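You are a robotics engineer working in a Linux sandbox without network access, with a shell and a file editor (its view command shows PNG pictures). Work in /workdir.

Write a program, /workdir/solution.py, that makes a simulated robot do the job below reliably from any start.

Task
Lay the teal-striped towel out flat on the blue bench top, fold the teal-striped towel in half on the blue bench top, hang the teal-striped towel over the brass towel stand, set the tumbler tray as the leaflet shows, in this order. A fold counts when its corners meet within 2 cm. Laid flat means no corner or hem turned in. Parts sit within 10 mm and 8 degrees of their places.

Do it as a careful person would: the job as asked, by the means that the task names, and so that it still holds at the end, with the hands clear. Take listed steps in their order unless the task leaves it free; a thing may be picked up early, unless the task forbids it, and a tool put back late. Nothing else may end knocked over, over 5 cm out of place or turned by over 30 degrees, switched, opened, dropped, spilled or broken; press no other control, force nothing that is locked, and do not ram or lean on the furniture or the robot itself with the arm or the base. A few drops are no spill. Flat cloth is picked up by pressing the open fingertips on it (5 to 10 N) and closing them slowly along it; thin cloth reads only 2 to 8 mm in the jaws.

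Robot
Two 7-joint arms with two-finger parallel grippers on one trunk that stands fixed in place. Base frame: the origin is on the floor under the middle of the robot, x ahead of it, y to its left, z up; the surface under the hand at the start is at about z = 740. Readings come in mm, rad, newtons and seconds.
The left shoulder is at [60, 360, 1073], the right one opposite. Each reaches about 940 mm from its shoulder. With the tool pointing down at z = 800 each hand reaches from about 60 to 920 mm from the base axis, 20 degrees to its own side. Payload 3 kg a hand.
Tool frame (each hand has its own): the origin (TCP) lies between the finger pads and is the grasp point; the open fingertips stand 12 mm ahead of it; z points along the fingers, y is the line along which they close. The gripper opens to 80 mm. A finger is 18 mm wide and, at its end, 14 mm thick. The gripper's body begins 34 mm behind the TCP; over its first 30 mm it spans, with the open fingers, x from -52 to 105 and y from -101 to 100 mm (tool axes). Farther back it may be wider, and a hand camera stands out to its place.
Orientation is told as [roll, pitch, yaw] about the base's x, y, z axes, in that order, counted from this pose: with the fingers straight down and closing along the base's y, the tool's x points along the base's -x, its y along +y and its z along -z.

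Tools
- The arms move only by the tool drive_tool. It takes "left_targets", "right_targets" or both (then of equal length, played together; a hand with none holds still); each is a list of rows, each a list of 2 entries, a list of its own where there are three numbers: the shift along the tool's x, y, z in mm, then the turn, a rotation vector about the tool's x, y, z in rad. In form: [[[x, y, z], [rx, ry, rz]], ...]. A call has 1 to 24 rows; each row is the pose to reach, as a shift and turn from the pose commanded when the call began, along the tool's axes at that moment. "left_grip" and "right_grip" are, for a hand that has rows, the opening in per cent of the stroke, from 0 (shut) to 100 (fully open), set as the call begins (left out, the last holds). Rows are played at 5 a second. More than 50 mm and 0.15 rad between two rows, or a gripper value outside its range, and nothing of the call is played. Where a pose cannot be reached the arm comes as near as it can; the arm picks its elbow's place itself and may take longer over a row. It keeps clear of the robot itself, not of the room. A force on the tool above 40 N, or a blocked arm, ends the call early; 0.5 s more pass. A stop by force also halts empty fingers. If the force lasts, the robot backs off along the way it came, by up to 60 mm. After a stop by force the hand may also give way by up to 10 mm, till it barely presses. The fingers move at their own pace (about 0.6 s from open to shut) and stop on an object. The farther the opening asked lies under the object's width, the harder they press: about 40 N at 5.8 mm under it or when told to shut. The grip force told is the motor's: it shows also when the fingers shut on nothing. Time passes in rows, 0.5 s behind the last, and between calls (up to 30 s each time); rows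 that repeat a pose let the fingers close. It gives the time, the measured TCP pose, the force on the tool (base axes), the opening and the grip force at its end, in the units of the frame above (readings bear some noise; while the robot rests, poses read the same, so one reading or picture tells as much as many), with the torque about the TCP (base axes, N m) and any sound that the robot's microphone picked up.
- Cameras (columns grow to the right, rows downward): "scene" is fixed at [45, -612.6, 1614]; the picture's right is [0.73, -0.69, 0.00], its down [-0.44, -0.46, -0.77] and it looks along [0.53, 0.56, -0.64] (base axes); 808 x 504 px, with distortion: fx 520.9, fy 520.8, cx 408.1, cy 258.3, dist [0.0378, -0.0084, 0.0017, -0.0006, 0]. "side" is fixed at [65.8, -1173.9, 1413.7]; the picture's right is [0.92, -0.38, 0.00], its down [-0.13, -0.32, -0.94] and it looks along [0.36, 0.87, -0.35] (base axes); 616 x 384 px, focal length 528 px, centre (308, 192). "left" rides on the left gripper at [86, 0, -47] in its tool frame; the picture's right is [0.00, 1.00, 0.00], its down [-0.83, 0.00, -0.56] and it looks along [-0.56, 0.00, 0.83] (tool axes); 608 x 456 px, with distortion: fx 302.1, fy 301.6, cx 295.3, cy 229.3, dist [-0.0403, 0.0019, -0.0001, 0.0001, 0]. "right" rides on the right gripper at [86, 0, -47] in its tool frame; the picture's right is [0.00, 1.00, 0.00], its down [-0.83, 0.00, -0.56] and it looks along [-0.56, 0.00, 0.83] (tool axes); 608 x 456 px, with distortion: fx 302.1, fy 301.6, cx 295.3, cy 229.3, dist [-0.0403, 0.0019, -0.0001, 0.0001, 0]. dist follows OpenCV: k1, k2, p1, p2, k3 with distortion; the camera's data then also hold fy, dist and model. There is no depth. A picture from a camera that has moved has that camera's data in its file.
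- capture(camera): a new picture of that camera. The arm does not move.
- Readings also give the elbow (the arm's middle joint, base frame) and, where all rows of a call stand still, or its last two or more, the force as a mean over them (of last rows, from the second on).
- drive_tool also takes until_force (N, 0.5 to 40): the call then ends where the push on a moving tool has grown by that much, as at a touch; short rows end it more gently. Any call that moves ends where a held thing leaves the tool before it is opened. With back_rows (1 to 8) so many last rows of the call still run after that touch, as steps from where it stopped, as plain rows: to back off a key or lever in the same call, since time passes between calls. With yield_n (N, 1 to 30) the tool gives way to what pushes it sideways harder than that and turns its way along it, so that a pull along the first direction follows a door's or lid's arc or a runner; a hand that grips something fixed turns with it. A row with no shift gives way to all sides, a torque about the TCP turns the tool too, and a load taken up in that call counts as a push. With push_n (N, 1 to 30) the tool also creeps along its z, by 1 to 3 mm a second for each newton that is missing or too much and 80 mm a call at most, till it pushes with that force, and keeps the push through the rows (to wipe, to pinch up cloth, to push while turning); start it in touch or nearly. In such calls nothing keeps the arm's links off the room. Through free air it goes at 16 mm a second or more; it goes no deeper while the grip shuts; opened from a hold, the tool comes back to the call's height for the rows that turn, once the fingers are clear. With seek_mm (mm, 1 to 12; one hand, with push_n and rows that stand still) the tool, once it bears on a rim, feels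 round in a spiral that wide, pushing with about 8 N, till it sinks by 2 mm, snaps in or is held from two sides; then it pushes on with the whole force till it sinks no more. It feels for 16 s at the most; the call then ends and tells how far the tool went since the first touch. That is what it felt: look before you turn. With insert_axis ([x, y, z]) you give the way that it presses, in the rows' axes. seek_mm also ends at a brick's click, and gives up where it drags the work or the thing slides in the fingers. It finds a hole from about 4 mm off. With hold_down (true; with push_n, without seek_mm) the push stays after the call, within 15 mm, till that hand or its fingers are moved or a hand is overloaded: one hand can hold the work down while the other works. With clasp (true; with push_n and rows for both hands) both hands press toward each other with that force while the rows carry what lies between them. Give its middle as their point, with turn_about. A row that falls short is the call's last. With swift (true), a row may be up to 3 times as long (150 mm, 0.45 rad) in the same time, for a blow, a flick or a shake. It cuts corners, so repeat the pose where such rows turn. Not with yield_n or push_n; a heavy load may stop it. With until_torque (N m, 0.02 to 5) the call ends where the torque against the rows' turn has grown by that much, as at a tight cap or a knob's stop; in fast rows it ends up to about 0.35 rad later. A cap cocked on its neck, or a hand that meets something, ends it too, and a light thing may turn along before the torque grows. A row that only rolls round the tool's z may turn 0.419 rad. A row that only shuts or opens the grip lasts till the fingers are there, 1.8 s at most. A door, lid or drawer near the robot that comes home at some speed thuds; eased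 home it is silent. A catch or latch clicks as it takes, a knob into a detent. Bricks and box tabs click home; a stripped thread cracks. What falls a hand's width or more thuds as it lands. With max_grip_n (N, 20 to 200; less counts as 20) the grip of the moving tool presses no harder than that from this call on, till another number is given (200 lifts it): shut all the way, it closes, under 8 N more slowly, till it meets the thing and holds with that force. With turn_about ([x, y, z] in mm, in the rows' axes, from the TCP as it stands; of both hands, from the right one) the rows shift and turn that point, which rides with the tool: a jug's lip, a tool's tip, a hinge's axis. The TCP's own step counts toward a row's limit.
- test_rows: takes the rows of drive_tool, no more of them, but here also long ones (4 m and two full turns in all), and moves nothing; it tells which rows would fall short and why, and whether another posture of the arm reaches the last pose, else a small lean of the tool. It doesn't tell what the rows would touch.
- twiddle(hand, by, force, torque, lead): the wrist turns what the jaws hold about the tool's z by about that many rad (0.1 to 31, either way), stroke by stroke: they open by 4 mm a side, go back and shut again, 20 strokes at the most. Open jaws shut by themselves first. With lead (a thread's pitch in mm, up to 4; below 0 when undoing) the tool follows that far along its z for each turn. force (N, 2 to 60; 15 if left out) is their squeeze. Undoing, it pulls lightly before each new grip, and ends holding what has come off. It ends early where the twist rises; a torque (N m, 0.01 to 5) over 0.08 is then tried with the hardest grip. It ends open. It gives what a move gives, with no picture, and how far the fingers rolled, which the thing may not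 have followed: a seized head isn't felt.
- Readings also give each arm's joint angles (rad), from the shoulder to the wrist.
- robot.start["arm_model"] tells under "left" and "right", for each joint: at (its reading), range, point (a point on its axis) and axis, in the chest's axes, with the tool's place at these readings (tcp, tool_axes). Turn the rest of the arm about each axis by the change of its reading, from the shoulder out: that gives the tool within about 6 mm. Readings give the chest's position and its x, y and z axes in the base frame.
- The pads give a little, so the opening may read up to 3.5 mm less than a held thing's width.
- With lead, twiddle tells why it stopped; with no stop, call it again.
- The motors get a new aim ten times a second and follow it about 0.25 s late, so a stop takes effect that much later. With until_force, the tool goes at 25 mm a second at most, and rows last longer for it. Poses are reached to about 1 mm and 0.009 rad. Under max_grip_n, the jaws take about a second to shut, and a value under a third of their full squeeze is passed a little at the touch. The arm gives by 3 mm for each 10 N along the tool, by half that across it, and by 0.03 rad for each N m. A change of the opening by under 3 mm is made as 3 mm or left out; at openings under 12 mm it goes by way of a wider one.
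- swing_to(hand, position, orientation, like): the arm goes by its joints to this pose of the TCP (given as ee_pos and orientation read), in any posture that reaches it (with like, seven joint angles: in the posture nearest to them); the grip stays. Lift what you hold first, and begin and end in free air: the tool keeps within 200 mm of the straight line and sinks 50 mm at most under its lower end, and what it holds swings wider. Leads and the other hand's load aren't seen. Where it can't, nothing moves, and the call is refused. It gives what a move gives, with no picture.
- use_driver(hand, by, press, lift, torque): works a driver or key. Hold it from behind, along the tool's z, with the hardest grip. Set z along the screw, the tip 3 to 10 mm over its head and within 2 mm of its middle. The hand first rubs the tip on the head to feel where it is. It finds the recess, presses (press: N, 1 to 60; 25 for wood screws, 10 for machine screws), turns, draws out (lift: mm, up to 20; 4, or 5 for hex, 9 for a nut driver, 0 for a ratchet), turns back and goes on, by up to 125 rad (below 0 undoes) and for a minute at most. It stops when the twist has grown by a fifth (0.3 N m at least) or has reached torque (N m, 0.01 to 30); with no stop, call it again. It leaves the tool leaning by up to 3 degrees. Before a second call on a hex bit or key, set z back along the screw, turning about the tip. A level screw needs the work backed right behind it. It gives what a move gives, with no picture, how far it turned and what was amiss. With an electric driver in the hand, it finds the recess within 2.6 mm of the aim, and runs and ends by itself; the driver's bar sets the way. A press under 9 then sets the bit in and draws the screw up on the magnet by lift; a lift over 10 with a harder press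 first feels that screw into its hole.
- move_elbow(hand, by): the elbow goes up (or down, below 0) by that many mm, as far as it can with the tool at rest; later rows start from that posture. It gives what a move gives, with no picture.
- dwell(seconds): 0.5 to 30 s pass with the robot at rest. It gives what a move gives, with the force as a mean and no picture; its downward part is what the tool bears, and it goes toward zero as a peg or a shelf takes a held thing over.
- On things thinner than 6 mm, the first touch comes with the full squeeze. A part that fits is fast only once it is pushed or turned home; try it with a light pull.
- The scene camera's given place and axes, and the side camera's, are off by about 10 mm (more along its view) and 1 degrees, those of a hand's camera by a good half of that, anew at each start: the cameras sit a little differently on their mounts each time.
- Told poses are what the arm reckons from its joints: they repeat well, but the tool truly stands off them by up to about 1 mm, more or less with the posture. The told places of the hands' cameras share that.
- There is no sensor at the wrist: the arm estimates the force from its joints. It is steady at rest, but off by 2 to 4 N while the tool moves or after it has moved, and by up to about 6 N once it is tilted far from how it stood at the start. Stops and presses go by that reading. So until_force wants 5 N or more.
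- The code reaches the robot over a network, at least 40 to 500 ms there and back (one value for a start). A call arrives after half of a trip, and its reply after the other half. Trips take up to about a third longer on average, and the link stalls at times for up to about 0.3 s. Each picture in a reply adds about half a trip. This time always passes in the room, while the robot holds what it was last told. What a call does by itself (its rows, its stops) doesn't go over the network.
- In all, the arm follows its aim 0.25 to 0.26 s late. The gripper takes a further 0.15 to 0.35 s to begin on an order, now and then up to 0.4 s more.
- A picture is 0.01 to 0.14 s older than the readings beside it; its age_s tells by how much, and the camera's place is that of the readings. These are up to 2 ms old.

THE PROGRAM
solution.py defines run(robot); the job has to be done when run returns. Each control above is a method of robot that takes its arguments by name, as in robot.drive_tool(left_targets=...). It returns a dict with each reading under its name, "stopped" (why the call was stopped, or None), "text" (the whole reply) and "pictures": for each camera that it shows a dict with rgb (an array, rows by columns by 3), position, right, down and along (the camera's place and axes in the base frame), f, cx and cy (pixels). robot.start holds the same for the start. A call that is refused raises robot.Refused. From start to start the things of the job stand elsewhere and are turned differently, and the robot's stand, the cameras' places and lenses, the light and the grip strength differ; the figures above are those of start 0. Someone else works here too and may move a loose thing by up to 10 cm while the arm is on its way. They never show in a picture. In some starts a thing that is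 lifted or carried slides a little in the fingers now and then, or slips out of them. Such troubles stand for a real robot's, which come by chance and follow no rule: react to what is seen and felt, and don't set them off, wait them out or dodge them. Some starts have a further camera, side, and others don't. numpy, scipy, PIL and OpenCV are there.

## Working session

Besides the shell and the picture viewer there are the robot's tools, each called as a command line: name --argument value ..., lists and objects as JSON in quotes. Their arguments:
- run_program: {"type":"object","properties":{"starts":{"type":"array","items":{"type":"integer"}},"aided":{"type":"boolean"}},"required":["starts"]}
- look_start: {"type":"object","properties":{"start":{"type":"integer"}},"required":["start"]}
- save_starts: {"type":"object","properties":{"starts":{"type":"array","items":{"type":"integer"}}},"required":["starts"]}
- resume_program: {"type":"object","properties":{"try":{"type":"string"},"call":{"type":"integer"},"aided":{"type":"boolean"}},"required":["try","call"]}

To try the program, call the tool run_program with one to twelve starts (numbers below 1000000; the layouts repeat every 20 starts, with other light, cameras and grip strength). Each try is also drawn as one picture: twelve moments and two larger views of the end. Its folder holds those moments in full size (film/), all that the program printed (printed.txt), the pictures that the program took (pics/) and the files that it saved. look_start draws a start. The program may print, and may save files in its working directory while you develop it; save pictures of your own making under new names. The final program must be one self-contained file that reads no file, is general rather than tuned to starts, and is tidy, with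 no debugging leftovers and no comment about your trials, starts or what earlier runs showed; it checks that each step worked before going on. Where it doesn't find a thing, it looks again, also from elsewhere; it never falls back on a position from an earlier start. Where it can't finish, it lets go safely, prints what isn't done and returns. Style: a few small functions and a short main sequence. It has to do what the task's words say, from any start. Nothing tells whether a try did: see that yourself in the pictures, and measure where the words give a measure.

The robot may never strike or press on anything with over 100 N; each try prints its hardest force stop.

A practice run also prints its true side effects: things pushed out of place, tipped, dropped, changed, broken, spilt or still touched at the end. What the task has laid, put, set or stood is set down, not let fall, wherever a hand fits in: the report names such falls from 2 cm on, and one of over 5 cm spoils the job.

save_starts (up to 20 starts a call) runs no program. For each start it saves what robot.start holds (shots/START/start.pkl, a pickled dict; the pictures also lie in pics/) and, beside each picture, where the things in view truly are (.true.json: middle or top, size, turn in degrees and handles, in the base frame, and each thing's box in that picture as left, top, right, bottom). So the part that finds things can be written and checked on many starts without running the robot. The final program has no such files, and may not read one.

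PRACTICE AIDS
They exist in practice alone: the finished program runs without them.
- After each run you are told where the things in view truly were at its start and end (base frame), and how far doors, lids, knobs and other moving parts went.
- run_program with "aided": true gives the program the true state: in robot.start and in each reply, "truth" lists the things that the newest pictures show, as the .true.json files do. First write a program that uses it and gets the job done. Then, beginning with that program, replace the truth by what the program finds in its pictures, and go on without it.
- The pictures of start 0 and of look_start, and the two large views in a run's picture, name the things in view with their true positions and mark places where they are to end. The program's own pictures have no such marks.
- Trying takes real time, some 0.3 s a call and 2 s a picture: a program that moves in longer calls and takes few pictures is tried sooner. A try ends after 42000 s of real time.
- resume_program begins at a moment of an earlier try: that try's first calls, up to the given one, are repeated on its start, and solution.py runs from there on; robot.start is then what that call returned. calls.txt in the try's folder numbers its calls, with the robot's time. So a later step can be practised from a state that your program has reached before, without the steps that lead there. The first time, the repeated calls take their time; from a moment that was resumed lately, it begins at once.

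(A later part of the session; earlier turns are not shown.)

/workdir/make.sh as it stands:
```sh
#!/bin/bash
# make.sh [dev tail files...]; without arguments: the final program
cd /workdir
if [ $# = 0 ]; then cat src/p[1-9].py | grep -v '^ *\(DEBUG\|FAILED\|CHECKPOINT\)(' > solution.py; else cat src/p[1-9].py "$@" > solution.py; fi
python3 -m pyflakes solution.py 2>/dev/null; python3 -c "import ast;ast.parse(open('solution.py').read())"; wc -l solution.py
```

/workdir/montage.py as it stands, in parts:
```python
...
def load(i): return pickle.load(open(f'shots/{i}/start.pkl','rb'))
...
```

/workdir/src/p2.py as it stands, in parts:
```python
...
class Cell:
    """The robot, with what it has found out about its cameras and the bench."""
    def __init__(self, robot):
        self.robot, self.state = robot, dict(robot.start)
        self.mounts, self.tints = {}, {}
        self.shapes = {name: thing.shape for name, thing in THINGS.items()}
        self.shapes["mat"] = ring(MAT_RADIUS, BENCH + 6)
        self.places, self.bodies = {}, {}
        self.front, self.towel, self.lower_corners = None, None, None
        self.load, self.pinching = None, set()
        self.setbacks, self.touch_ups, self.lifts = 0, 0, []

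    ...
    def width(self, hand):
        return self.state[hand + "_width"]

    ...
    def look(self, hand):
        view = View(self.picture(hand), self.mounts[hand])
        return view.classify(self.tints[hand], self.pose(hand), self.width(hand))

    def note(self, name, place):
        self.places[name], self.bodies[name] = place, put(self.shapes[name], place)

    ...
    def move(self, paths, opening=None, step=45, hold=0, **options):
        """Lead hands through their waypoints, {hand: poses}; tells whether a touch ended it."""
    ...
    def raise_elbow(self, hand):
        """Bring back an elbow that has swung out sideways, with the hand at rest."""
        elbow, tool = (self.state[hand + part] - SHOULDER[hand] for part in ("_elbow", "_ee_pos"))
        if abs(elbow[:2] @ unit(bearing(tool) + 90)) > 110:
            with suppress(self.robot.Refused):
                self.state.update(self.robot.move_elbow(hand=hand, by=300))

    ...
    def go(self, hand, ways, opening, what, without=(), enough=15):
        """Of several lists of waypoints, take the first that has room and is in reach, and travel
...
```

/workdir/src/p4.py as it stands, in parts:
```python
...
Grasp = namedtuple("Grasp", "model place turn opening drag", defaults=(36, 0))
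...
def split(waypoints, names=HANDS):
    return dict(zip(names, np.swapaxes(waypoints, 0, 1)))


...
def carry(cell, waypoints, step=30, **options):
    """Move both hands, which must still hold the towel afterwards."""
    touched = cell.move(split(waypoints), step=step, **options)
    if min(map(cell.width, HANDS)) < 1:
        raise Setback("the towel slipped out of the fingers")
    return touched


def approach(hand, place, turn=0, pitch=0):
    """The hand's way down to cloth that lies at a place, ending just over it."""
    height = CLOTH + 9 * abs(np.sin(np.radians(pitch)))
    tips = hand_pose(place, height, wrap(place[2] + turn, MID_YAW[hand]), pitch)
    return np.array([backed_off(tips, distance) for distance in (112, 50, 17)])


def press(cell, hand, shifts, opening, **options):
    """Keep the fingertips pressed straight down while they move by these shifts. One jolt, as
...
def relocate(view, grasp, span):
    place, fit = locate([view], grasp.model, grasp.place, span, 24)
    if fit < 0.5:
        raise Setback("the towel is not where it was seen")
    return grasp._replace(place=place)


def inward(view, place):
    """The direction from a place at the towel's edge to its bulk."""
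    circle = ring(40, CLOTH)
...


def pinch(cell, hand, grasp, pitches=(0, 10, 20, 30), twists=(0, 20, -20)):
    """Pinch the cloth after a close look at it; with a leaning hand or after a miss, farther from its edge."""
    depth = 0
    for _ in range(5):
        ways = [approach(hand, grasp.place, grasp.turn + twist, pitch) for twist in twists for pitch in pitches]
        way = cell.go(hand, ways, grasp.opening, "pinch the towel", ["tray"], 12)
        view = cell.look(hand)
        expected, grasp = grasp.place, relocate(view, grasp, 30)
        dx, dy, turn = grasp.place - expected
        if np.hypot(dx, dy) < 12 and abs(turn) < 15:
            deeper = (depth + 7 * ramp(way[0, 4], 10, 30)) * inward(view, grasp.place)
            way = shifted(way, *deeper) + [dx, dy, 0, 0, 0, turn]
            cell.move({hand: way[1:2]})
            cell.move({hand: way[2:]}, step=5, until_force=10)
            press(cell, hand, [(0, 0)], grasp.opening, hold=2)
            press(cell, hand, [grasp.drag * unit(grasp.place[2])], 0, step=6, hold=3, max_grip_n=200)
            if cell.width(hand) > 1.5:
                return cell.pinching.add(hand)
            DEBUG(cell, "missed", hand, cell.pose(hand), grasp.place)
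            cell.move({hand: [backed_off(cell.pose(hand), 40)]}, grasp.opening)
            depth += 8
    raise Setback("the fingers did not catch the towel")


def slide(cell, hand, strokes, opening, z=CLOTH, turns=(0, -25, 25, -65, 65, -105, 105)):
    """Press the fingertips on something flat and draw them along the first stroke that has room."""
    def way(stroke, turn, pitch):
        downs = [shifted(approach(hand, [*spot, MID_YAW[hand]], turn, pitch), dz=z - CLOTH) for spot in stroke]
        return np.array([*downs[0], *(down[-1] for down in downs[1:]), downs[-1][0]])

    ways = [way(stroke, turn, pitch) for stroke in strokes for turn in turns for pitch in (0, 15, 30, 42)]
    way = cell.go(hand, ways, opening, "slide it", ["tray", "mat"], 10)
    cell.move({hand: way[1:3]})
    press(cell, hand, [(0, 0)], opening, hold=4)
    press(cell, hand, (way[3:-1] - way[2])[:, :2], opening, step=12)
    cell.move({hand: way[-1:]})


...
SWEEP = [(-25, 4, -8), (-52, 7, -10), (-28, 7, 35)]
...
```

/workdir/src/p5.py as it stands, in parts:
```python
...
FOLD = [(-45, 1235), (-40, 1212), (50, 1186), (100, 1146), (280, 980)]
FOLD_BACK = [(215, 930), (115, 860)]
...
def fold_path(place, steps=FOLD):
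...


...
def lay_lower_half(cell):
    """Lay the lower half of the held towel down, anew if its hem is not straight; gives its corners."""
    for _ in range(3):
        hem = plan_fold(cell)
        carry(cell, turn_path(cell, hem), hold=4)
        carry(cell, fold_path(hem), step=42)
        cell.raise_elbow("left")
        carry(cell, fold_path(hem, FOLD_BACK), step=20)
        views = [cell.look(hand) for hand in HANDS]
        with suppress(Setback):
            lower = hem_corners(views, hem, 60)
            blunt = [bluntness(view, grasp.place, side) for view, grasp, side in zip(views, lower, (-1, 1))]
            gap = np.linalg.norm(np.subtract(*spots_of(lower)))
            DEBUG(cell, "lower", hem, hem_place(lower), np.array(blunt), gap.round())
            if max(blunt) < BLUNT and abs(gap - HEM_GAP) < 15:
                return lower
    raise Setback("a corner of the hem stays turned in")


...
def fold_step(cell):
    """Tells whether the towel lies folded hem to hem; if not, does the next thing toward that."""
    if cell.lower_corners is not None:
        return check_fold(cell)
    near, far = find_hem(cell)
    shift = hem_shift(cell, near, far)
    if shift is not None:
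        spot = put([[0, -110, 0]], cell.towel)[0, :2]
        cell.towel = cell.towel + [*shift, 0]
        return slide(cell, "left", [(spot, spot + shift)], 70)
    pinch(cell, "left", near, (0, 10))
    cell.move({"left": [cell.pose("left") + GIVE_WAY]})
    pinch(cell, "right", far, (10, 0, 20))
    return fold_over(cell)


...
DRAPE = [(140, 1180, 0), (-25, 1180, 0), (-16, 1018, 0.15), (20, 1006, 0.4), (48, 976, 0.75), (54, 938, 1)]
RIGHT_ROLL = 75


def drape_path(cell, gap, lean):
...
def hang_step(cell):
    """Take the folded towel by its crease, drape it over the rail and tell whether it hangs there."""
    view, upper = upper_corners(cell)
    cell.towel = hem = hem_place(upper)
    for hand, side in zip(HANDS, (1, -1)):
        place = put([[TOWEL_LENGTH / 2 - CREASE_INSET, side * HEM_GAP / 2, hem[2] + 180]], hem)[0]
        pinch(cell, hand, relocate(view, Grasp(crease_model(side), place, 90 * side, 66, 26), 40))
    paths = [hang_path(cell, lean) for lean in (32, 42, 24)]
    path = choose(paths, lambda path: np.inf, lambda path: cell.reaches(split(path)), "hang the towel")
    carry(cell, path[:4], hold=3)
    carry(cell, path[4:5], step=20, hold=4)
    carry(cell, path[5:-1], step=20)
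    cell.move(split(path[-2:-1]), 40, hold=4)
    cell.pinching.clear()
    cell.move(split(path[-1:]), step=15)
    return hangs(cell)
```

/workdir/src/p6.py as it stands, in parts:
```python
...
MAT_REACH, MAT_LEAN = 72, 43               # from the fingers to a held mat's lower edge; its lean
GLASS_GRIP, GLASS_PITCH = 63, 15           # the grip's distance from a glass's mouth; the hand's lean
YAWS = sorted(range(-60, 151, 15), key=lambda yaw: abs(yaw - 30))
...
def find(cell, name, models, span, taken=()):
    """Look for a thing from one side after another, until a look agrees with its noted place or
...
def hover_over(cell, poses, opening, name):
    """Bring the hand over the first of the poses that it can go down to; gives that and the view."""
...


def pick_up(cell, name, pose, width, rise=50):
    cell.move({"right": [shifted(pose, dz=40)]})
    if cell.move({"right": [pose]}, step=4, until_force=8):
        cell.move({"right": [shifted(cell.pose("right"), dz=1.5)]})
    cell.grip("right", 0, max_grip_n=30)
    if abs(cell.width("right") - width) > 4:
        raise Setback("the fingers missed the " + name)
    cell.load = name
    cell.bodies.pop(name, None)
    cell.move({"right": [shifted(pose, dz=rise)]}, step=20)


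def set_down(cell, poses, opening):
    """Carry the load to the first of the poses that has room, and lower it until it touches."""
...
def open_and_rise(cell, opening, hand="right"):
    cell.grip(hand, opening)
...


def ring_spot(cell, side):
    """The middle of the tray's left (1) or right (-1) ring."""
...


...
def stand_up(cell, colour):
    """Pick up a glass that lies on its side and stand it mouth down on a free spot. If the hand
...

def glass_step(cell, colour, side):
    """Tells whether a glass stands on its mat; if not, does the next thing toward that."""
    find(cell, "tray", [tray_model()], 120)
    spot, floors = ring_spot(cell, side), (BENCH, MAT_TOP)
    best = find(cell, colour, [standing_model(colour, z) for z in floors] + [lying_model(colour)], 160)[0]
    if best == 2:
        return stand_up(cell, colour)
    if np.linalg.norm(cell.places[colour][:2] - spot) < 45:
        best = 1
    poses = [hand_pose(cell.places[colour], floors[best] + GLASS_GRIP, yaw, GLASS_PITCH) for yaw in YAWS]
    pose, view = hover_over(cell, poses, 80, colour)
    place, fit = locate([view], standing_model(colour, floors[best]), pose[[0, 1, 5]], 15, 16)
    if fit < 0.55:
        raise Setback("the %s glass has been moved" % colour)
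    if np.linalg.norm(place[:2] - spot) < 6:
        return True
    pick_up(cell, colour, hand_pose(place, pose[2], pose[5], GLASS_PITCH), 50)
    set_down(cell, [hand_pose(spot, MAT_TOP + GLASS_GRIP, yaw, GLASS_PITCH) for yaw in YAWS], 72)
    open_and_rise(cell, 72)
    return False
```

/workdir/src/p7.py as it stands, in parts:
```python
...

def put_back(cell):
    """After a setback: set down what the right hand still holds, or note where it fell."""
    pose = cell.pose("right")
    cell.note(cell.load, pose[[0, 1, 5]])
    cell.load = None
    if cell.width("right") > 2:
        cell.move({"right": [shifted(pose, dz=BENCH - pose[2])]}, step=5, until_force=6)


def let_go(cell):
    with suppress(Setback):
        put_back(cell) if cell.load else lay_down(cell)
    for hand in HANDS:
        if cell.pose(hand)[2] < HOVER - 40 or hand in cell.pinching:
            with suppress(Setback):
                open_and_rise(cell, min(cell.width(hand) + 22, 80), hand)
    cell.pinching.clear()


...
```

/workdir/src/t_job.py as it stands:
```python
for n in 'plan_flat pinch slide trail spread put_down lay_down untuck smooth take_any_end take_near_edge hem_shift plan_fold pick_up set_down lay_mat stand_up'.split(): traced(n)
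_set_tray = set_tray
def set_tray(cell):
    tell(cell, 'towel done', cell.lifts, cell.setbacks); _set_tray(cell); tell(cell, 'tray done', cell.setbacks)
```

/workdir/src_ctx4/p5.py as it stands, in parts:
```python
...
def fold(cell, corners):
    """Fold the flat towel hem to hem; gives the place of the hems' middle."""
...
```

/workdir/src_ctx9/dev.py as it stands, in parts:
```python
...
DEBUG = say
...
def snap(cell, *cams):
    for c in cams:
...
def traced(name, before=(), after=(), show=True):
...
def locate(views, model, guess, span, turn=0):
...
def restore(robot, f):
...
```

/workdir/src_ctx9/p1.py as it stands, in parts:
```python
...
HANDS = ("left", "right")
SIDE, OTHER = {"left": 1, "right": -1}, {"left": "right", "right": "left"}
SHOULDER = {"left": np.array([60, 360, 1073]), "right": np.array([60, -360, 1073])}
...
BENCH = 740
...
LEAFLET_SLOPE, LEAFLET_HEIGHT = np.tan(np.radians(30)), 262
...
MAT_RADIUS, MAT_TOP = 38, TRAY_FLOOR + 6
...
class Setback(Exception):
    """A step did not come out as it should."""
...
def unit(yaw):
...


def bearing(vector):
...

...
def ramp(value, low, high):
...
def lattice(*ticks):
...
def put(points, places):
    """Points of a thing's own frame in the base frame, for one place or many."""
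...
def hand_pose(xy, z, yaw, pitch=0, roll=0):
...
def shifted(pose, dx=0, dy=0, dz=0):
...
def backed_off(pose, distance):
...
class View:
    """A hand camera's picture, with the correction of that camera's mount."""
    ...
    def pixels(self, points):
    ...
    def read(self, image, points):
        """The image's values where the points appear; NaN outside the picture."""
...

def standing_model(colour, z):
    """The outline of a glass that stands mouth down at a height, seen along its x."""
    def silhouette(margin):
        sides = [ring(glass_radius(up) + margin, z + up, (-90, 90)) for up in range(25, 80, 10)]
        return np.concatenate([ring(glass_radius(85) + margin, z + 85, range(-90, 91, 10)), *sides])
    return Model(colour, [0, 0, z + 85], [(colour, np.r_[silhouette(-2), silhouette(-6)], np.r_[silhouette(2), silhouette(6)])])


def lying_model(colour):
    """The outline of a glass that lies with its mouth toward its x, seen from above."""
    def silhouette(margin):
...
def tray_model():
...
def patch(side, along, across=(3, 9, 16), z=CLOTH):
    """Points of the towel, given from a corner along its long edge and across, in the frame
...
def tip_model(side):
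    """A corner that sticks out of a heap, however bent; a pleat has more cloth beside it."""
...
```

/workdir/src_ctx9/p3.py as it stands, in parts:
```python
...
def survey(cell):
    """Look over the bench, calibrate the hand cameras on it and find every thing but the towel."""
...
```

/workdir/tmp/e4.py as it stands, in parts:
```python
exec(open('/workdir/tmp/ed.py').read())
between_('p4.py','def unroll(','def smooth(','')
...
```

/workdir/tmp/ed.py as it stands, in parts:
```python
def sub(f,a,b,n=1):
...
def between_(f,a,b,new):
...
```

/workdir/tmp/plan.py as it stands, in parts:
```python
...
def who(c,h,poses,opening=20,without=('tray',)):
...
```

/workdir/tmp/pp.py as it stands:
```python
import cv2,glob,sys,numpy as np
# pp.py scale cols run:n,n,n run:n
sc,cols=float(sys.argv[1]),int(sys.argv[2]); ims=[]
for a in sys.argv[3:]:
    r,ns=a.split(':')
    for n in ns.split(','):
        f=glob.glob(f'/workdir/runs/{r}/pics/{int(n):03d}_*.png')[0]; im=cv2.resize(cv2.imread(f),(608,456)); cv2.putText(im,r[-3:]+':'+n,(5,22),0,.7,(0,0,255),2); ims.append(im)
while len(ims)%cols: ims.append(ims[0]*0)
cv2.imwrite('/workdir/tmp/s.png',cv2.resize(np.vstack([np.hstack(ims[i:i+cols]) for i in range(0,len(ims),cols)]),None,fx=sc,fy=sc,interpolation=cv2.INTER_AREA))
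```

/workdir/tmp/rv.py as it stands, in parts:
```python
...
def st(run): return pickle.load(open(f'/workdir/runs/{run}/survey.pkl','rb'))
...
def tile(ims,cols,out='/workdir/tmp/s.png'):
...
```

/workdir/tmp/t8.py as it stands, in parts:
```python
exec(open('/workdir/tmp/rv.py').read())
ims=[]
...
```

```bash
cd /workdir && python3 tmp/pp.py 0.8 3 061_start512:21,36,40,50,53,63,67,92,111; awk '/240.3/{f=1} /267.9/{f=0} f' runs/061_start512/log.txt | cut -c1-300 | head -20; cat > tmp/t6.py <<'E'
exec(open('/workdir/tmp/plan.py').read())
for tag in ('survey','flat','fold'):
  d=pickle.load(open(f'/workdir/runs/061_start512/{tag}.pkl','rb'))
  c=Cell(R); c.front=d['front']; c.places=d['places']; c.bodies=d['bodies']; c.shapes=d['shapes']; print(c.front,c.places)
for place in lattice(max(c.front + 30, 280) + np.array([-12,0]),c.places["stand"][1] - np.array([295, 275, 255,235,315, 335]), [0]):
    p=np.array(fold_path(place, FOLD[-1:] + FOLD_BACK + [(10, BENCH + 30), (220, BENCH + 20),(200, BENCH + 20)]))
    print(place,who(c,'left',p[:,0],66),'|',who(c,'right',p[:,1],66))
E
python3 tmp/t6.py
```

```text
[240.3] pinch left  L [337. 190. 756.  -0.   0.  -2.] 4.2 R [ 420. -450. 1120.    0.    0.   32.] 80.1 cpu 0.1
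    [243.1] posture driv left [343. 211. 800.] [-18.   0.  -3.] off 223 [-1.2, 0.6, 1.1, 2.8, -1.4, 0.2, 1.2]
    locate teal [580. 175.  85.] 30 -> [575.8 175.5  84.7] 0.98
[257.8] pinch right  L [343. 211. 800. -18.   0.  -3.] 4.2 R [574. 177. 757.  -0.  10. 175.] 4.1 cpu 0.2
    no reach: left hand would fall short: row 1, 2, 3, 4, 5, 6, 7, 8, 9 (row 1: the arm would meet the robot's body; short by 51.0 mm and 0.244 rad; another posture of the arm reaches the last pose)
    no reach: left hand would fall short: row 1, 2, 3, 4, 5, 6, 7, 8, 9 (row 1: the arm would meet the robot's body; short by 51.0 mm and 0.244 rad; another posture of the arm reaches the last pose)
    no reach: left hand would fall short: row 1, 2, 3, 4, 5, 6, 7, 8, 9 (row 1: the arm would meet the robot's body; short by 51.0 mm and 0.244 rad; another posture of the arm reaches the last pose)
    no reach: left hand would fall short: row 1, 2, 3, 4, 5, 6, 7, 8, 9 (row 1: the arm would meet the robot's body; short by 51.0 mm and 0.244 rad; another posture of the arm reaches the last pose)
    no reach: left hand would fall short: row 1, 2, 3, 4, 5, 6, 7, 8, 9 (row 1: the arm would meet the robot's body; short by 51.0 mm and 0.244 rad; another posture of the arm reaches the last pose)
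[257.8] SETBACK there is no room to fold the towel fold_step>fold_over>lay_lower_half>plan_fold>choose
[257.8] Traceback (most recent call last):
  File "solution.py", line 1578, in persist
    if step(cell, *args):
       ~~~~^^^^^^^^^^^^^
  File "solution.py", line 1303, in fold_step
    return fold_over(cell)
  File "solution.py", line 1266, in fold_over
    lower = lay_lower_half(cell)
  File "solution.py", line 1247, in lay_lower_half
    hem = plan_fold(cell)
316 {'leaflet': array([663., -81.,   4.]), 'stand': array([560., 460.,  -1.]), 'tray': array([ 406., -257.,   85.]), 'rack': array([ 552., -161.,  -23.]), 'green': array([ 590., -266.,    0.]), 'brown': array([ 685., -384.,    0.])}
316 {'leaflet': array([663., -81.,   4.]), 'stand': array([560., 460.,  -1.]), 'tray': array([ 406., -257.,   85.]), 'rack': array([ 552., -161.,  -23.]), 'green': array([ 590., -266.,    0.]), 'brown': array([ 685., -384.,    0.])}
316 {'leaflet': array([663., -81.,   4.]), 'stand': array([560., 460.,  -1.]), 'tray': array([ 406., -257.,   85.]), 'rack': array([ 552., -161.,  -23.]), 'green': array([ 590., -266.,    0.]), 'brown': array([ 685., -384.,    0.])}
[334. 165.   0.] sh60 st51 sh56 sh15 sh60 sh60 | sh60 sh60 sh60 sh60 le24 le41
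[334. 185.   0.] sh60 st32 st38 sh13 st47 st47 | sh60 sh60 sh60 sh60 le23 le40
[334. 205.   0.] st51 st13 st24 sh12 st31 st31 | sh60 sh60 sh60 sh60 le22 le39
[334. 225.   0.] st48 st0 st12 st5 st15 st15 | sh60 sh60 sh60 sh60 le21 le38
[334. 145.   0.] sh60 sh60 sh58 sh17 sh60 sh60 | sh60 sh60 sh60 sh60 ra25 ra25
[334. 125.   0.] sh60 sh60 sh60 sh20 sh60 sh60 | sh60 sh60 sh60 sh60 ra10 ra10
[346. 165.   0.] sh60 st51 st56 sh20 sh60 sh60 | sh60 sh60 sh60 sh60 le13 le32
[346. 185.   0.] sh60 st32 st38 sh18 st47 st47 | sh60 sh60 sh60 sh60 le12 le30
[346. 205.   0.] st51 st13 st24 st13 st31 st31 | sh60 sh60 sh60 sh60 le11 le29
[346. 225.   0.] st48 st0 st12 st1 st15 st15 | sh60 sh60 sh60 sh60 le11 le28
[346. 145.   0.] sh60 sh60 sh60 sh22 sh60 sh60 | sh60 sh60 sh60 sh60 le15 ra25
[346. 125.   0.] sh60 sh60 sh60 sh25 sh60 sh60 | sh60 sh60 sh60 sh60 ra13 ra10
```

View /workdir/tmp/s.png

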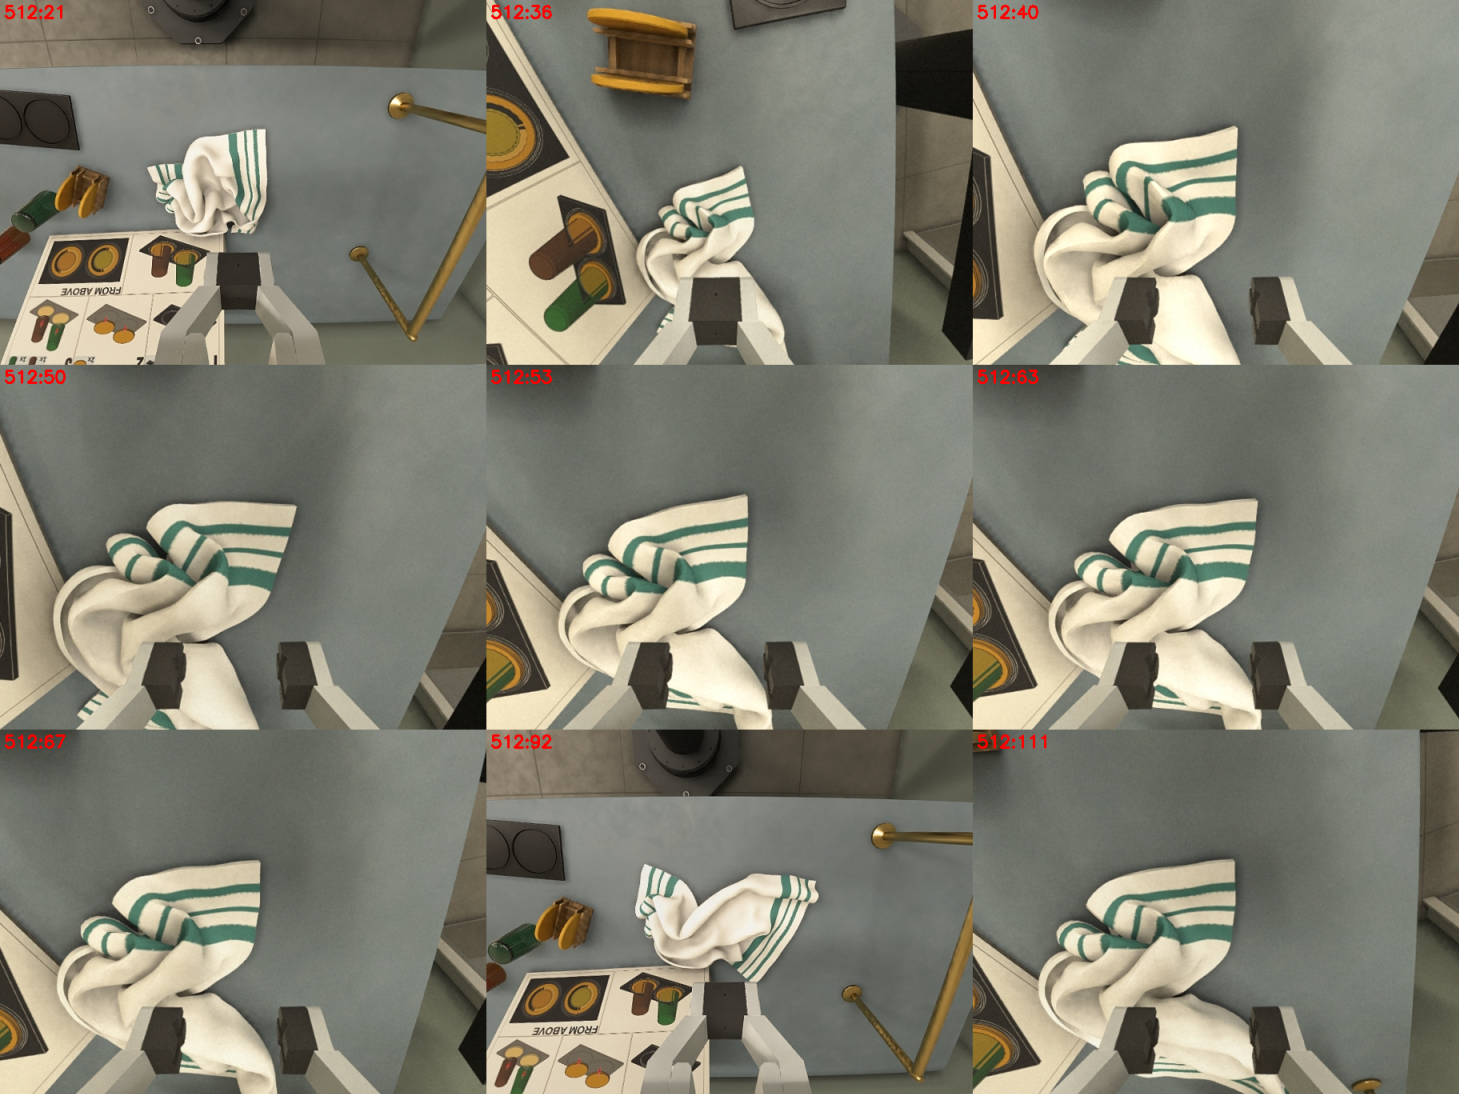

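```bash
cd /workdir && cat > tmp/e5.py <<'E'
exec(open('/workdir/tmp/ed.py').read())
between_('p4.py','def pinch(cell','def slide(','''def close_on(cell, hand, way, grasp):
    """Go down to the cloth and shut the fingers along it; tells whether they hold it."""
    cell.move({hand: way[1:2]})
    cell.move({hand: way[2:]}, step=5, until_force=10)
    press(cell, hand, [(0, 0)], grasp.opening, hold=2)
    press(cell, hand, [grasp.drag * unit(grasp.place[2])], 0, step=6, hold=3, max_grip_n=200)
    if cell.width(hand) > 1.5:
        cell.pinching.add(hand)
        return True
    DEBUG(cell, "missed", hand, cell.pose(hand), grasp.place)
    cell.move({hand: [backed_off(cell.pose(hand), 40)]}, grasp.opening)
    return False


def pinch(cell, hand, grasp, pitches=(0, 10, 20, 30), twists=(0, 20, -20)):
    """Pinch the cloth after a close look at it. A leaning hand takes it farther from its edge;
    so does one that has missed, which also bears more on its outer finger."""
    misses = 0
    for _ in range(6):
        ways = [approach(hand, grasp.place, grasp.turn + twist, pitch) for twist in twists for pitch in pitches]
        way = cell.go(hand, ways, grasp.opening, "pinch the towel", ["tray"], 12)
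        view = cell.look(hand)
        expected, grasp = grasp.place, relocate(view, grasp, 30)
        dx, dy, turn = grasp.place - expected
        if np.hypot(dx, dy) < 12 and abs(turn) < 15:
            bulk, (pitch, yaw) = inward(view, grasp.place), way[0, 4:]
            way = shifted(way, *((4 * misses + 7 * ramp(pitch, 10, 30)) * bulk))
            if close_on(cell, hand, way + [dx, dy, 0, 4 * misses * bulk @ unit(yaw + 90), 0, turn], grasp):
                return
            misses += 1
    raise Setback("the fingers did not catch the towel")


''')
sub('p5.py','''    pinch(cell, "right", far, (10, 0, 20))
''','''    cell.raise_elbow("left")
    pinch(cell, "right", far, (10, 0, 20))
''')
# glass
sub('p6.py','''GLASS_GRIP, GLASS_PITCH = 63, 15           # the grip's distance from a glass's mouth; the hand's lean''','''GLASS_GRIP = 63                            # the grip's distance from a glass's mouth''')
between_('p6.py','def glass_step',None,'''def glass_step(cell, colour, side):
    """Tells whether a glass stands on its mat; if not, does the next thing toward that."""
    find(cell, "tray", [tray_model()], 120)
    models = [lying_model(colour), standing_model(colour, BENCH), standing_model(colour, MAT_TOP)]
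    if find(cell, colour, models, 160)[0] == 0:
        return stand_up(cell, colour)
    spot = ring_spot(cell, side)
    floor = MAT_TOP if np.linalg.norm(cell.places[colour][:2] - spot) < 45 else BENCH
    pitch = np.interp(np.linalg.norm(spot - SHOULDER["right"][:2]), [215, 275], [30, 15])
    poses = [hand_pose(cell.places[colour], floor + GLASS_GRIP, yaw, pitch) for yaw in YAWS]
    pose, view = hover_over(cell, poses, 80, colour)
    place, fit = locate([view], standing_model(colour, floor), pose[[0, 1, 5]], 15, 16)
    if fit < 0.55:
        raise Setback("the %s glass has been moved" % colour)
    if np.linalg.norm(place[:2] - spot) < 6:
        cell.note(colour, place)
        return True
    pick_up(cell, colour, hand_pose(place, pose[2], pose[5], pitch), 50)
    set_down(cell, [hand_pose(spot, MAT_TOP + GLASS_GRIP, yaw, pitch) for yaw in YAWS], 72)
    return open_and_rise(cell, 72)
''')
sub('p6.py','''    cell.load = name
''','''    cell.load, cell.taken_at = name, pose
''')
sub('p2.py','self.load, self.pinching = None, set()','self.load, self.taken_at, self.pinching = None, None, set()')
between_('p7.py','def put_back','def let_go','''def put_back(cell):
    """After a setback: set down what the right hand still holds, if possible where it stood,
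    or note where it fell."""
    if cell.width("right") > 2:
        with suppress(Setback):
            return set_down(cell, [cell.taken_at], 72)
    pose = cell.pose("right")
    cell.note(cell.load, pose[[0, 1, 5]])
    cell.load = None
    if cell.width("right") > 2:
        cell.move({"right": [shifted(pose, dz=BENCH - pose[2])]}, step=5, until_force=6)


''')
E
python3 tmp/e5.py; cat > src/t.py <<'E'
for n in 'plan_flat pinch slide trail spread put_down lay_down untuck smooth take_any_end'.split(): traced(n)
def run(robot):
    cell, d = restore(robot, '/workdir/runs/061_start512/survey.pkl'); cell.state = dict(robot.start)
    pinch(cell, 'right', Grasp(tip_model(-1), np.array([514., -7, 89]), 0)); print(cell.pose('right'), cell.width('right'))
E
./make.sh src/dev.py src/t.py; sed -n 26,34p runs/061_start512/calls.txt
```

```text
1730 solution.py
26 39.8 s drive_tool
27 40.2 s test_rows
28 43.0 s drive_tool
29 43.4 s capture
30 44.1 s test_rows
31 45.7 s drive_tool
32 46.1 s capture
33 47.6 s drive_tool
34 49.9 s drive_tool
```

resume_program --try "061_start512" --call 28

```text
start 512: the program ran to its end; ended at 67 s after 18 calls; force stops 0; side effects: service towel is still touched; picture: runs/064_start512/film.png
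truly, at the start (base frame, mm): 
truly, at the end (base frame, mm): 
[499.   1. 757.  -2.  -0.  74.] 4.2
```

```bash
cd /workdir && cat runs/064_start512/log.txt | tr -s ' '; grep CHECKPOINT runs/061_start504/log.txt; awk '$2>129 && $2<134' runs/061_start504/calls.txt; python3 - <<'E'
exec(open('/workdir/tmp/ed.py').read())
sub('p5.py','''    for hand, side in zip(HANDS, (1, -1)):
        place = put([[TOWEL''','''    for hand, side in SIDE.items():
        place = put([[TOWEL''')
sub('p5.py','90 * side, 66, 26), 40))','90 * side, 66, CREASE_DRAG[hand]), 40))')
sub('p5.py','RIGHT_ROLL = 75\n','RIGHT_ROLL = 75\nCREASE_DRAG = {"left": 34, "right": 44}    # gives the upper layer the slack it needs round the rail\n')
E
cat > src/t.py <<'E'
for n in 'pinch'.split(): traced(n, after=('hand',))
def run(robot):
    cell, d = restore(robot, '/workdir/runs/061_start504/fold.pkl'); cell.state = dict(robot.start)
    print(hang_step(cell)); snap(cell, 'side')
E
./make.sh src/dev.py src/t.py; ls runs/061_start504/pics | head -8
```

```text
 locate striped [514. -7. 89.] 30 -> [514.4 -7. 90. ] 0.99
[ 52.7] missed right [515. -3. 759. -0. 10. 90.] [514. -7. 90.]
 locate striped [514. -7. 90.] 30 -> [493.3 -5.1 74. ] 0.98
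 locate striped [493. -5. 74.] 30 -> [494.4 -2.1 74.7] 0.99
[ 67.2] pinch right L [523. 315. 828. -0. 0. -90.] 3.2 R [499. 1. 757. -2. -0. 74.] 4.2 cpu 0.3
[  9.9] CHECKPOINT survey
[ 74.2] CHECKPOINT flat
[131.3] CHECKPOINT fold
[191.2] CHECKPOINT hang
82 131.3 s drive_tool
83 131.5 s capture
84 132.0 s capture
85 132.3 s test_rows
86 133.4 s drive_tool
87 133.6 s test_rows
1731 solution.py
000_left.json
000_left.png
000_right.json
000_right.png
000_scene.json
000_scene.png
000_side.json
000_side.png
```

resume_program --try "061_start504" --call 82

```text
start 504: the program ran to its end; ended at 191 s after 35 calls; force stops 0; side effects: none; picture: runs/065_start504/film.png
truly, at the start (base frame, mm): 
truly, at the end (base frame, mm): 
True
```

View /workdir/runs/065_start504/film.png

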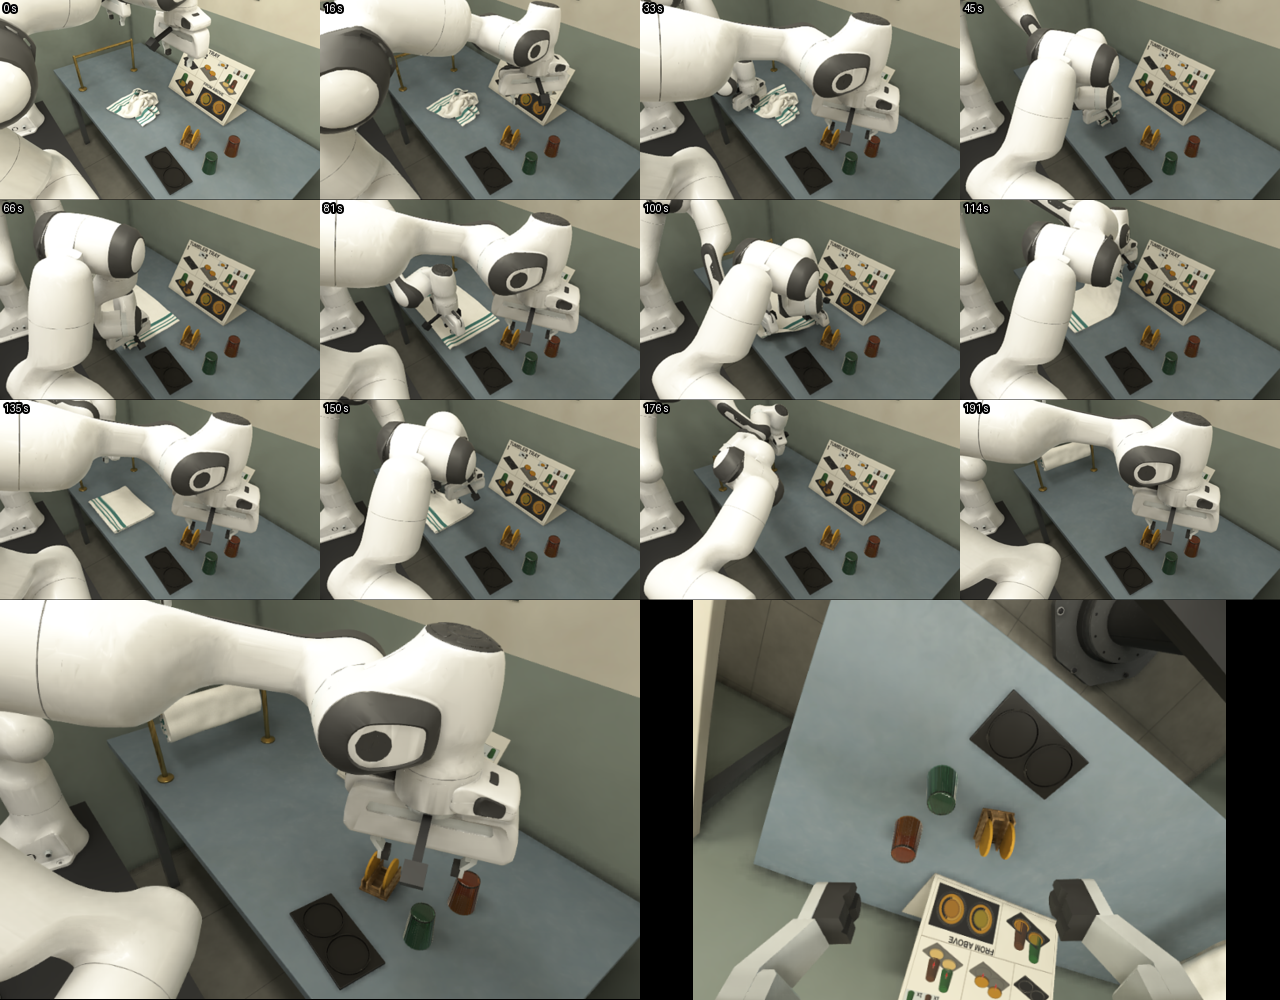

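```bash
cd /workdir && cat runs/065_start504/log.txt | tr -s ' '; tail -3 runs/065_start504/calls.txt; cat runs/065_start504/printed.txt; ls runs/065_start504/pics | tail -12
```

```text
 locate teal [375. 302. -1.] 120 -> [371.7 303.1 2.9] 0.93
 locate teal [372. 44. -1.] 120 -> [369. 41.2 -4.6] 0.73
 locate cloth [550. 299. 179.] 40 -> [550.6 301.9 180.1] 0.99
 locate cloth [551. 302. 180.] 30 -> [549.4 298.6 176.4] 1.00
[145.9] pinch left L [516. 300. 759. 0. -0. -94.] 11.8 R [ 420. -450. 1120. -0. 0. 32.] 79.9 cpu 0.1
 locate cloth [547. 41. 179.] 40 -> [548.7 33.5 175.7] 0.99
 locate cloth [549. 33. 176.] 30 -> [547.9 42.5 182.3] 0.93
[158.2] pinch right L [516. 300. 759. 0. -0. -94.] 11.8 R [506. 42. 759. -0. -0. 92.] 12.2 cpu 0.2
 [178.1] posture driv right [431. 320. 961.] [75. -0. -1.] off -159 [0.3, 1.0, 1.0, 1.6, 2.0, 0.2, -1.3]
[190.3] hangs 1.00
115 190.3 s drive_tool
116 190.6 s capture
117 190.9 s capture
True
111_left.json
111_left.png
117_left.json
117_left.png
121_right.json
121_right.png
127_right.json
127_right.png
143_left.json
143_left.png
144_side.json
144_side.png
```

```bash
cd /workdir && ./make.sh && awk 'length>116{print FILENAME": "FNR": "length}' src/p[1-9].py | wc -l; awk 'length>120 && !/DEBUG/{print FILENAME": "FNR": "$0}' src/p[1-9].py; python3 - <<'E'
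import ast
src=open('/workdir/solution.py').read(); t=ast.parse(src)
names=[n.id for n in ast.walk(t) if isinstance(n,ast.Name)]+[n.attr for n in ast.walk(t) if isinstance(n,ast.Attribute)]
fs=[n for n in ast.walk(t) if isinstance(n,ast.FunctionDef)]
print(len(fs),'unused',[f.name for f in fs if f.name not in names]); print('once',[n for n in set(names) if names.count(n)==1 and n.isupper()])
print(sorted([(f.end_lineno-f.lineno+1,f.name) for f in fs])[-14:])
E
```

```text
1636 solution.py
14
src/p1.py: 249:     return Model(colour, [0, 0, z + 85], [(colour, np.r_[silhouette(-2), silhouette(-6)], np.r_[silhouette(2), silhouette(6)])])
src/p1.py: 259:     return Model(colour, [0, 0, BENCH + 27], [(colour, np.r_[silhouette(-2), silhouette(-6)], np.r_[silhouette(2), silhouette(6)])])
src/p2.py: 133:             return shifted(pose, *(max(out - np.linalg.norm(radial), 0) * unit(bearing(radial))), max(height - pose[2], 0))
src/p4.py: 238:     return [np.array([shifted(poses[0], dx, -inward, dz), shifted(poses[1], dx, inward, dz)]) for dx, inward, dz in SWEEP]
src/p4.py: 288:     start = np.clip(clear, [380, -np.inf, BENCH + 280] + 3 * [-np.inf], [680, cell.places["stand"][1] - 150] + 4 * [np.inf])
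src/p4.py: 345:     columns, rows = np.clip(view.pixels(put(patch(side, range(56, 84, 3)), place)), 0, np.flip(parts.shape) - 1).astype(int).T
src/p5.py: 30:         left, right = approach("left", near.place + shift, near.turn), approach("right", far.place + shift, far.turn, 10)
173 unused ['run', '__init__', '__init__']
once ['COLOR_RGB2GRAY', 'MORPH_BLACKHAT', 'INTER_LINEAR', 'FAR_LEFT', 'MORPH_CLOSE']
[(16, 'route'), (16, 'take_racked_mat'), (17, 'lay_anew'), (17, 'pinch'), (17, 'run'), (18, 'go'), (18, 'stand_up'), (18, 'touch_up'), (19, 'move'), (20, 'glass_step'), (20, 'move_fallen_mat'), (24, 'calibrate'), (24, 'survey'), (28, 'classify')]
```

```bash
cd /workdir && cat > tmp/e6.py <<'E'
exec(open('/workdir/tmp/ed.py').read())
sub('p1.py','''def standing_model(colour, z):''','''def outline_cue(colour, silhouette):
    return colour, np.r_[silhouette(-2), silhouette(-6)], np.r_[silhouette(2), silhouette(6)]


def standing_model(colour, z):''')
sub('p1.py','[(colour, np.r_[silhouette(-2), silhouette(-6)], np.r_[silhouette(2), silhouette(6)])])','[outline_cue(colour, silhouette)])',0)
sub('p2.py','''            return shifted(pose, *(max(out - np.linalg.norm(radial), 0) * unit(bearing(radial))), max(height - pose[2], 0))
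''','''            outward = max(out - np.linalg.norm(radial), 0) * unit(bearing(radial))
            return shifted(pose, *outward, max(height - pose[2], 0))
''')
sub('p4.py','''    return [np.array([shifted(poses[0], dx, -inward, dz), shifted(poses[1], dx, inward, dz)]) for dx, inward, dz in SWEEP]
''','''    left, right = poses
    return [np.array([shifted(left, dx, -dy, dz), shifted(right, dx, dy, dz)]) for dx, dy, dz in SWEEP]
''')
sub('p4.py','''    start = np.clip(clear, [380, -np.inf, BENCH + 280] + 3 * [-np.inf], [680, cell.places["stand"][1] - 150] + 4 * [np.inf])
    carry(cell, [clear, start, both''','''    high = np.array([[np.clip(x, 380, 680), min(y, cell.places["stand"][1] - 150), max(z, BENCH + 280), *turn]
                     for x, y, z, *turn in clear])
    carry(cell, [clear, high, both''')
sub('p4.py','''    columns, rows = np.clip(view.pixels(put(patch(side, range(56, 84, 3)), place)), 0, np.flip(parts.shape) - 1).astype(int).T
''','''    pixels = view.pixels(put(patch(side, range(56, 84, 3)), place))
    columns, rows = np.clip(pixels, 0, np.flip(parts.shape) - 1).astype(int).T
''')
sub('p5.py','''        left, right = approach("left", near.place + shift, near.turn), approach("right", far.place + shift, far.turn, 10)
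''','''        left = approach("left", near.place + shift, near.turn)
        right = approach("right", far.place + shift, far.turn, 10)
''')
E
python3 tmp/e6.py; ./make.sh src/dev.py src/t_job.py; cp solution.py tmp/sol_066.py; cat > tmp/t9.py <<'E'
exec(open('/workdir/tmp/rv.py').read())
ims=[]
for f in sorted(glob.glob('/workdir/runs/061_*/survey.pkl')):
    run=f.split('/')[-2]; d=st(run); L=d['places']['leaflet']
    up,across=np.meshgrid(np.arange(270,-5,-1.0),np.arange(230,-230,-1.15),indexing='ij')
    P=put(np.column_stack([up.ravel()*LEAFLET_SLOPE,across.ravel(),BENCH+up.ravel()]),L).reshape(*up.shape,3)
    v=View(pic(f'/workdir/runs/{run}/pics/000_scene.png'))
    ims.append(np.nan_to_num(v.read(v.rgb.astype('f4'),P)).astype('u1')[...,::-1])
tile(ims,4)
E
python3 tmp/t9.py
```

```text
1740 solution.py
```

View /workdir/tmp/s.png

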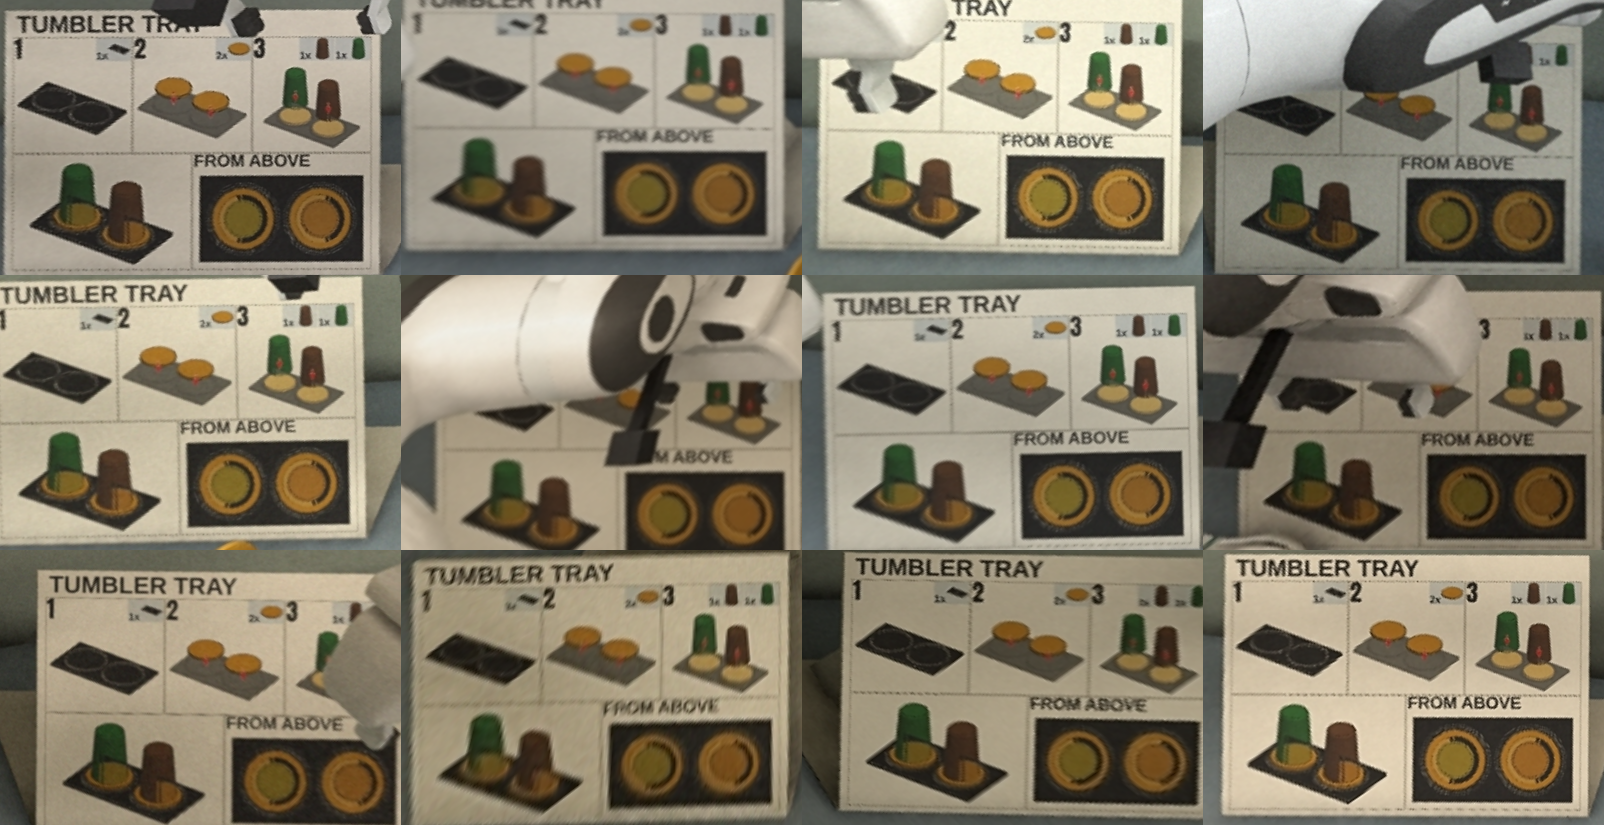

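look_start --start 511

```text
time_s: 0.0
left_ee_pos: [469.6, 121.1, 1241.4]
left_orientation: [0.002, 0.0, -0.004]
left_contact_force: [0.0, 0.0, 0.0]
left_torque: [0.0, 0.0, 0.0]
left_width: 79.9
left_gripper_force: 0.1
left_joint angles: [0.34, -0.271, 0.161, 1.923, 0.042, 1.485, 0.489]
left_elbow: [49.7, 349.9, 1399.0]
right_ee_pos: [516.9, -261.3, 1179.9]
right_orientation: [0.0, 0.0, 0.0]
right_contact_force: [0.0, 0.0, 0.0]
right_torque: [0.0, 0.0, 0.0]
right_width: 79.9
right_gripper_force: 0.0
right_joint angles: [0.108, -0.297, 0.093, 2.108, 0.028, 1.328, 0.19]
right_elbow: [44.9, -354.0, 1399.1]
chest position: [-0.1, -0.1, 1073.0]
chest axes: [[1.0, -0.0002, 0.0], [0.0002, 1.0, 0.0], [0.0, 0.0, 1.0]]
pictures: runs/066_start511/pics/000_scene.png, runs/066_start511/pics/000_right.png, runs/066_start511/pics/000_left.png, runs/066_start511/pics/000_side.png
```

look_start --start 509

```text
time_s: 0.0
left_ee_pos: [606.5, 240.2, 1169.0]
left_orientation: [0.0, 0.0, 0.0]
left_contact_force: [0.0, 0.0, 0.0]
left_torque: [0.0, 0.0, 0.0]
left_width: 80.1
left_gripper_force: 0.0
left_joint angles: [0.129, -0.01, 0.086, 1.829, 0.002, 1.323, 0.215]
left_elbow: [137.0, 343.0, 1390.0]
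right_ee_pos: [570.7, -297.1, 1150.4]
right_orientation: [0.004, 0.002, 0.0]
right_contact_force: [0.0, 0.0, 0.0]
right_torque: [0.0, 0.0, 0.0]
right_width: 80.1
right_gripper_force: 0.1
right_joint angles: [0.056, -0.145, 0.061, 2.028, 0.012, 1.258, 0.112]
right_elbow: [96.0, -353.0, 1398.1]
chest position: [-0.0, -0.0, 1072.9]
chest axes: [[1.0, 0.0, 0.0], [0.0, 1.0, 0.0], [0.0, 0.0, 1.0]]
pictures: runs/067_start509/pics/000_scene.png, runs/067_start509/pics/000_right.png, runs/067_start509/pics/000_left.png, runs/067_start509/pics/000_side.png
```

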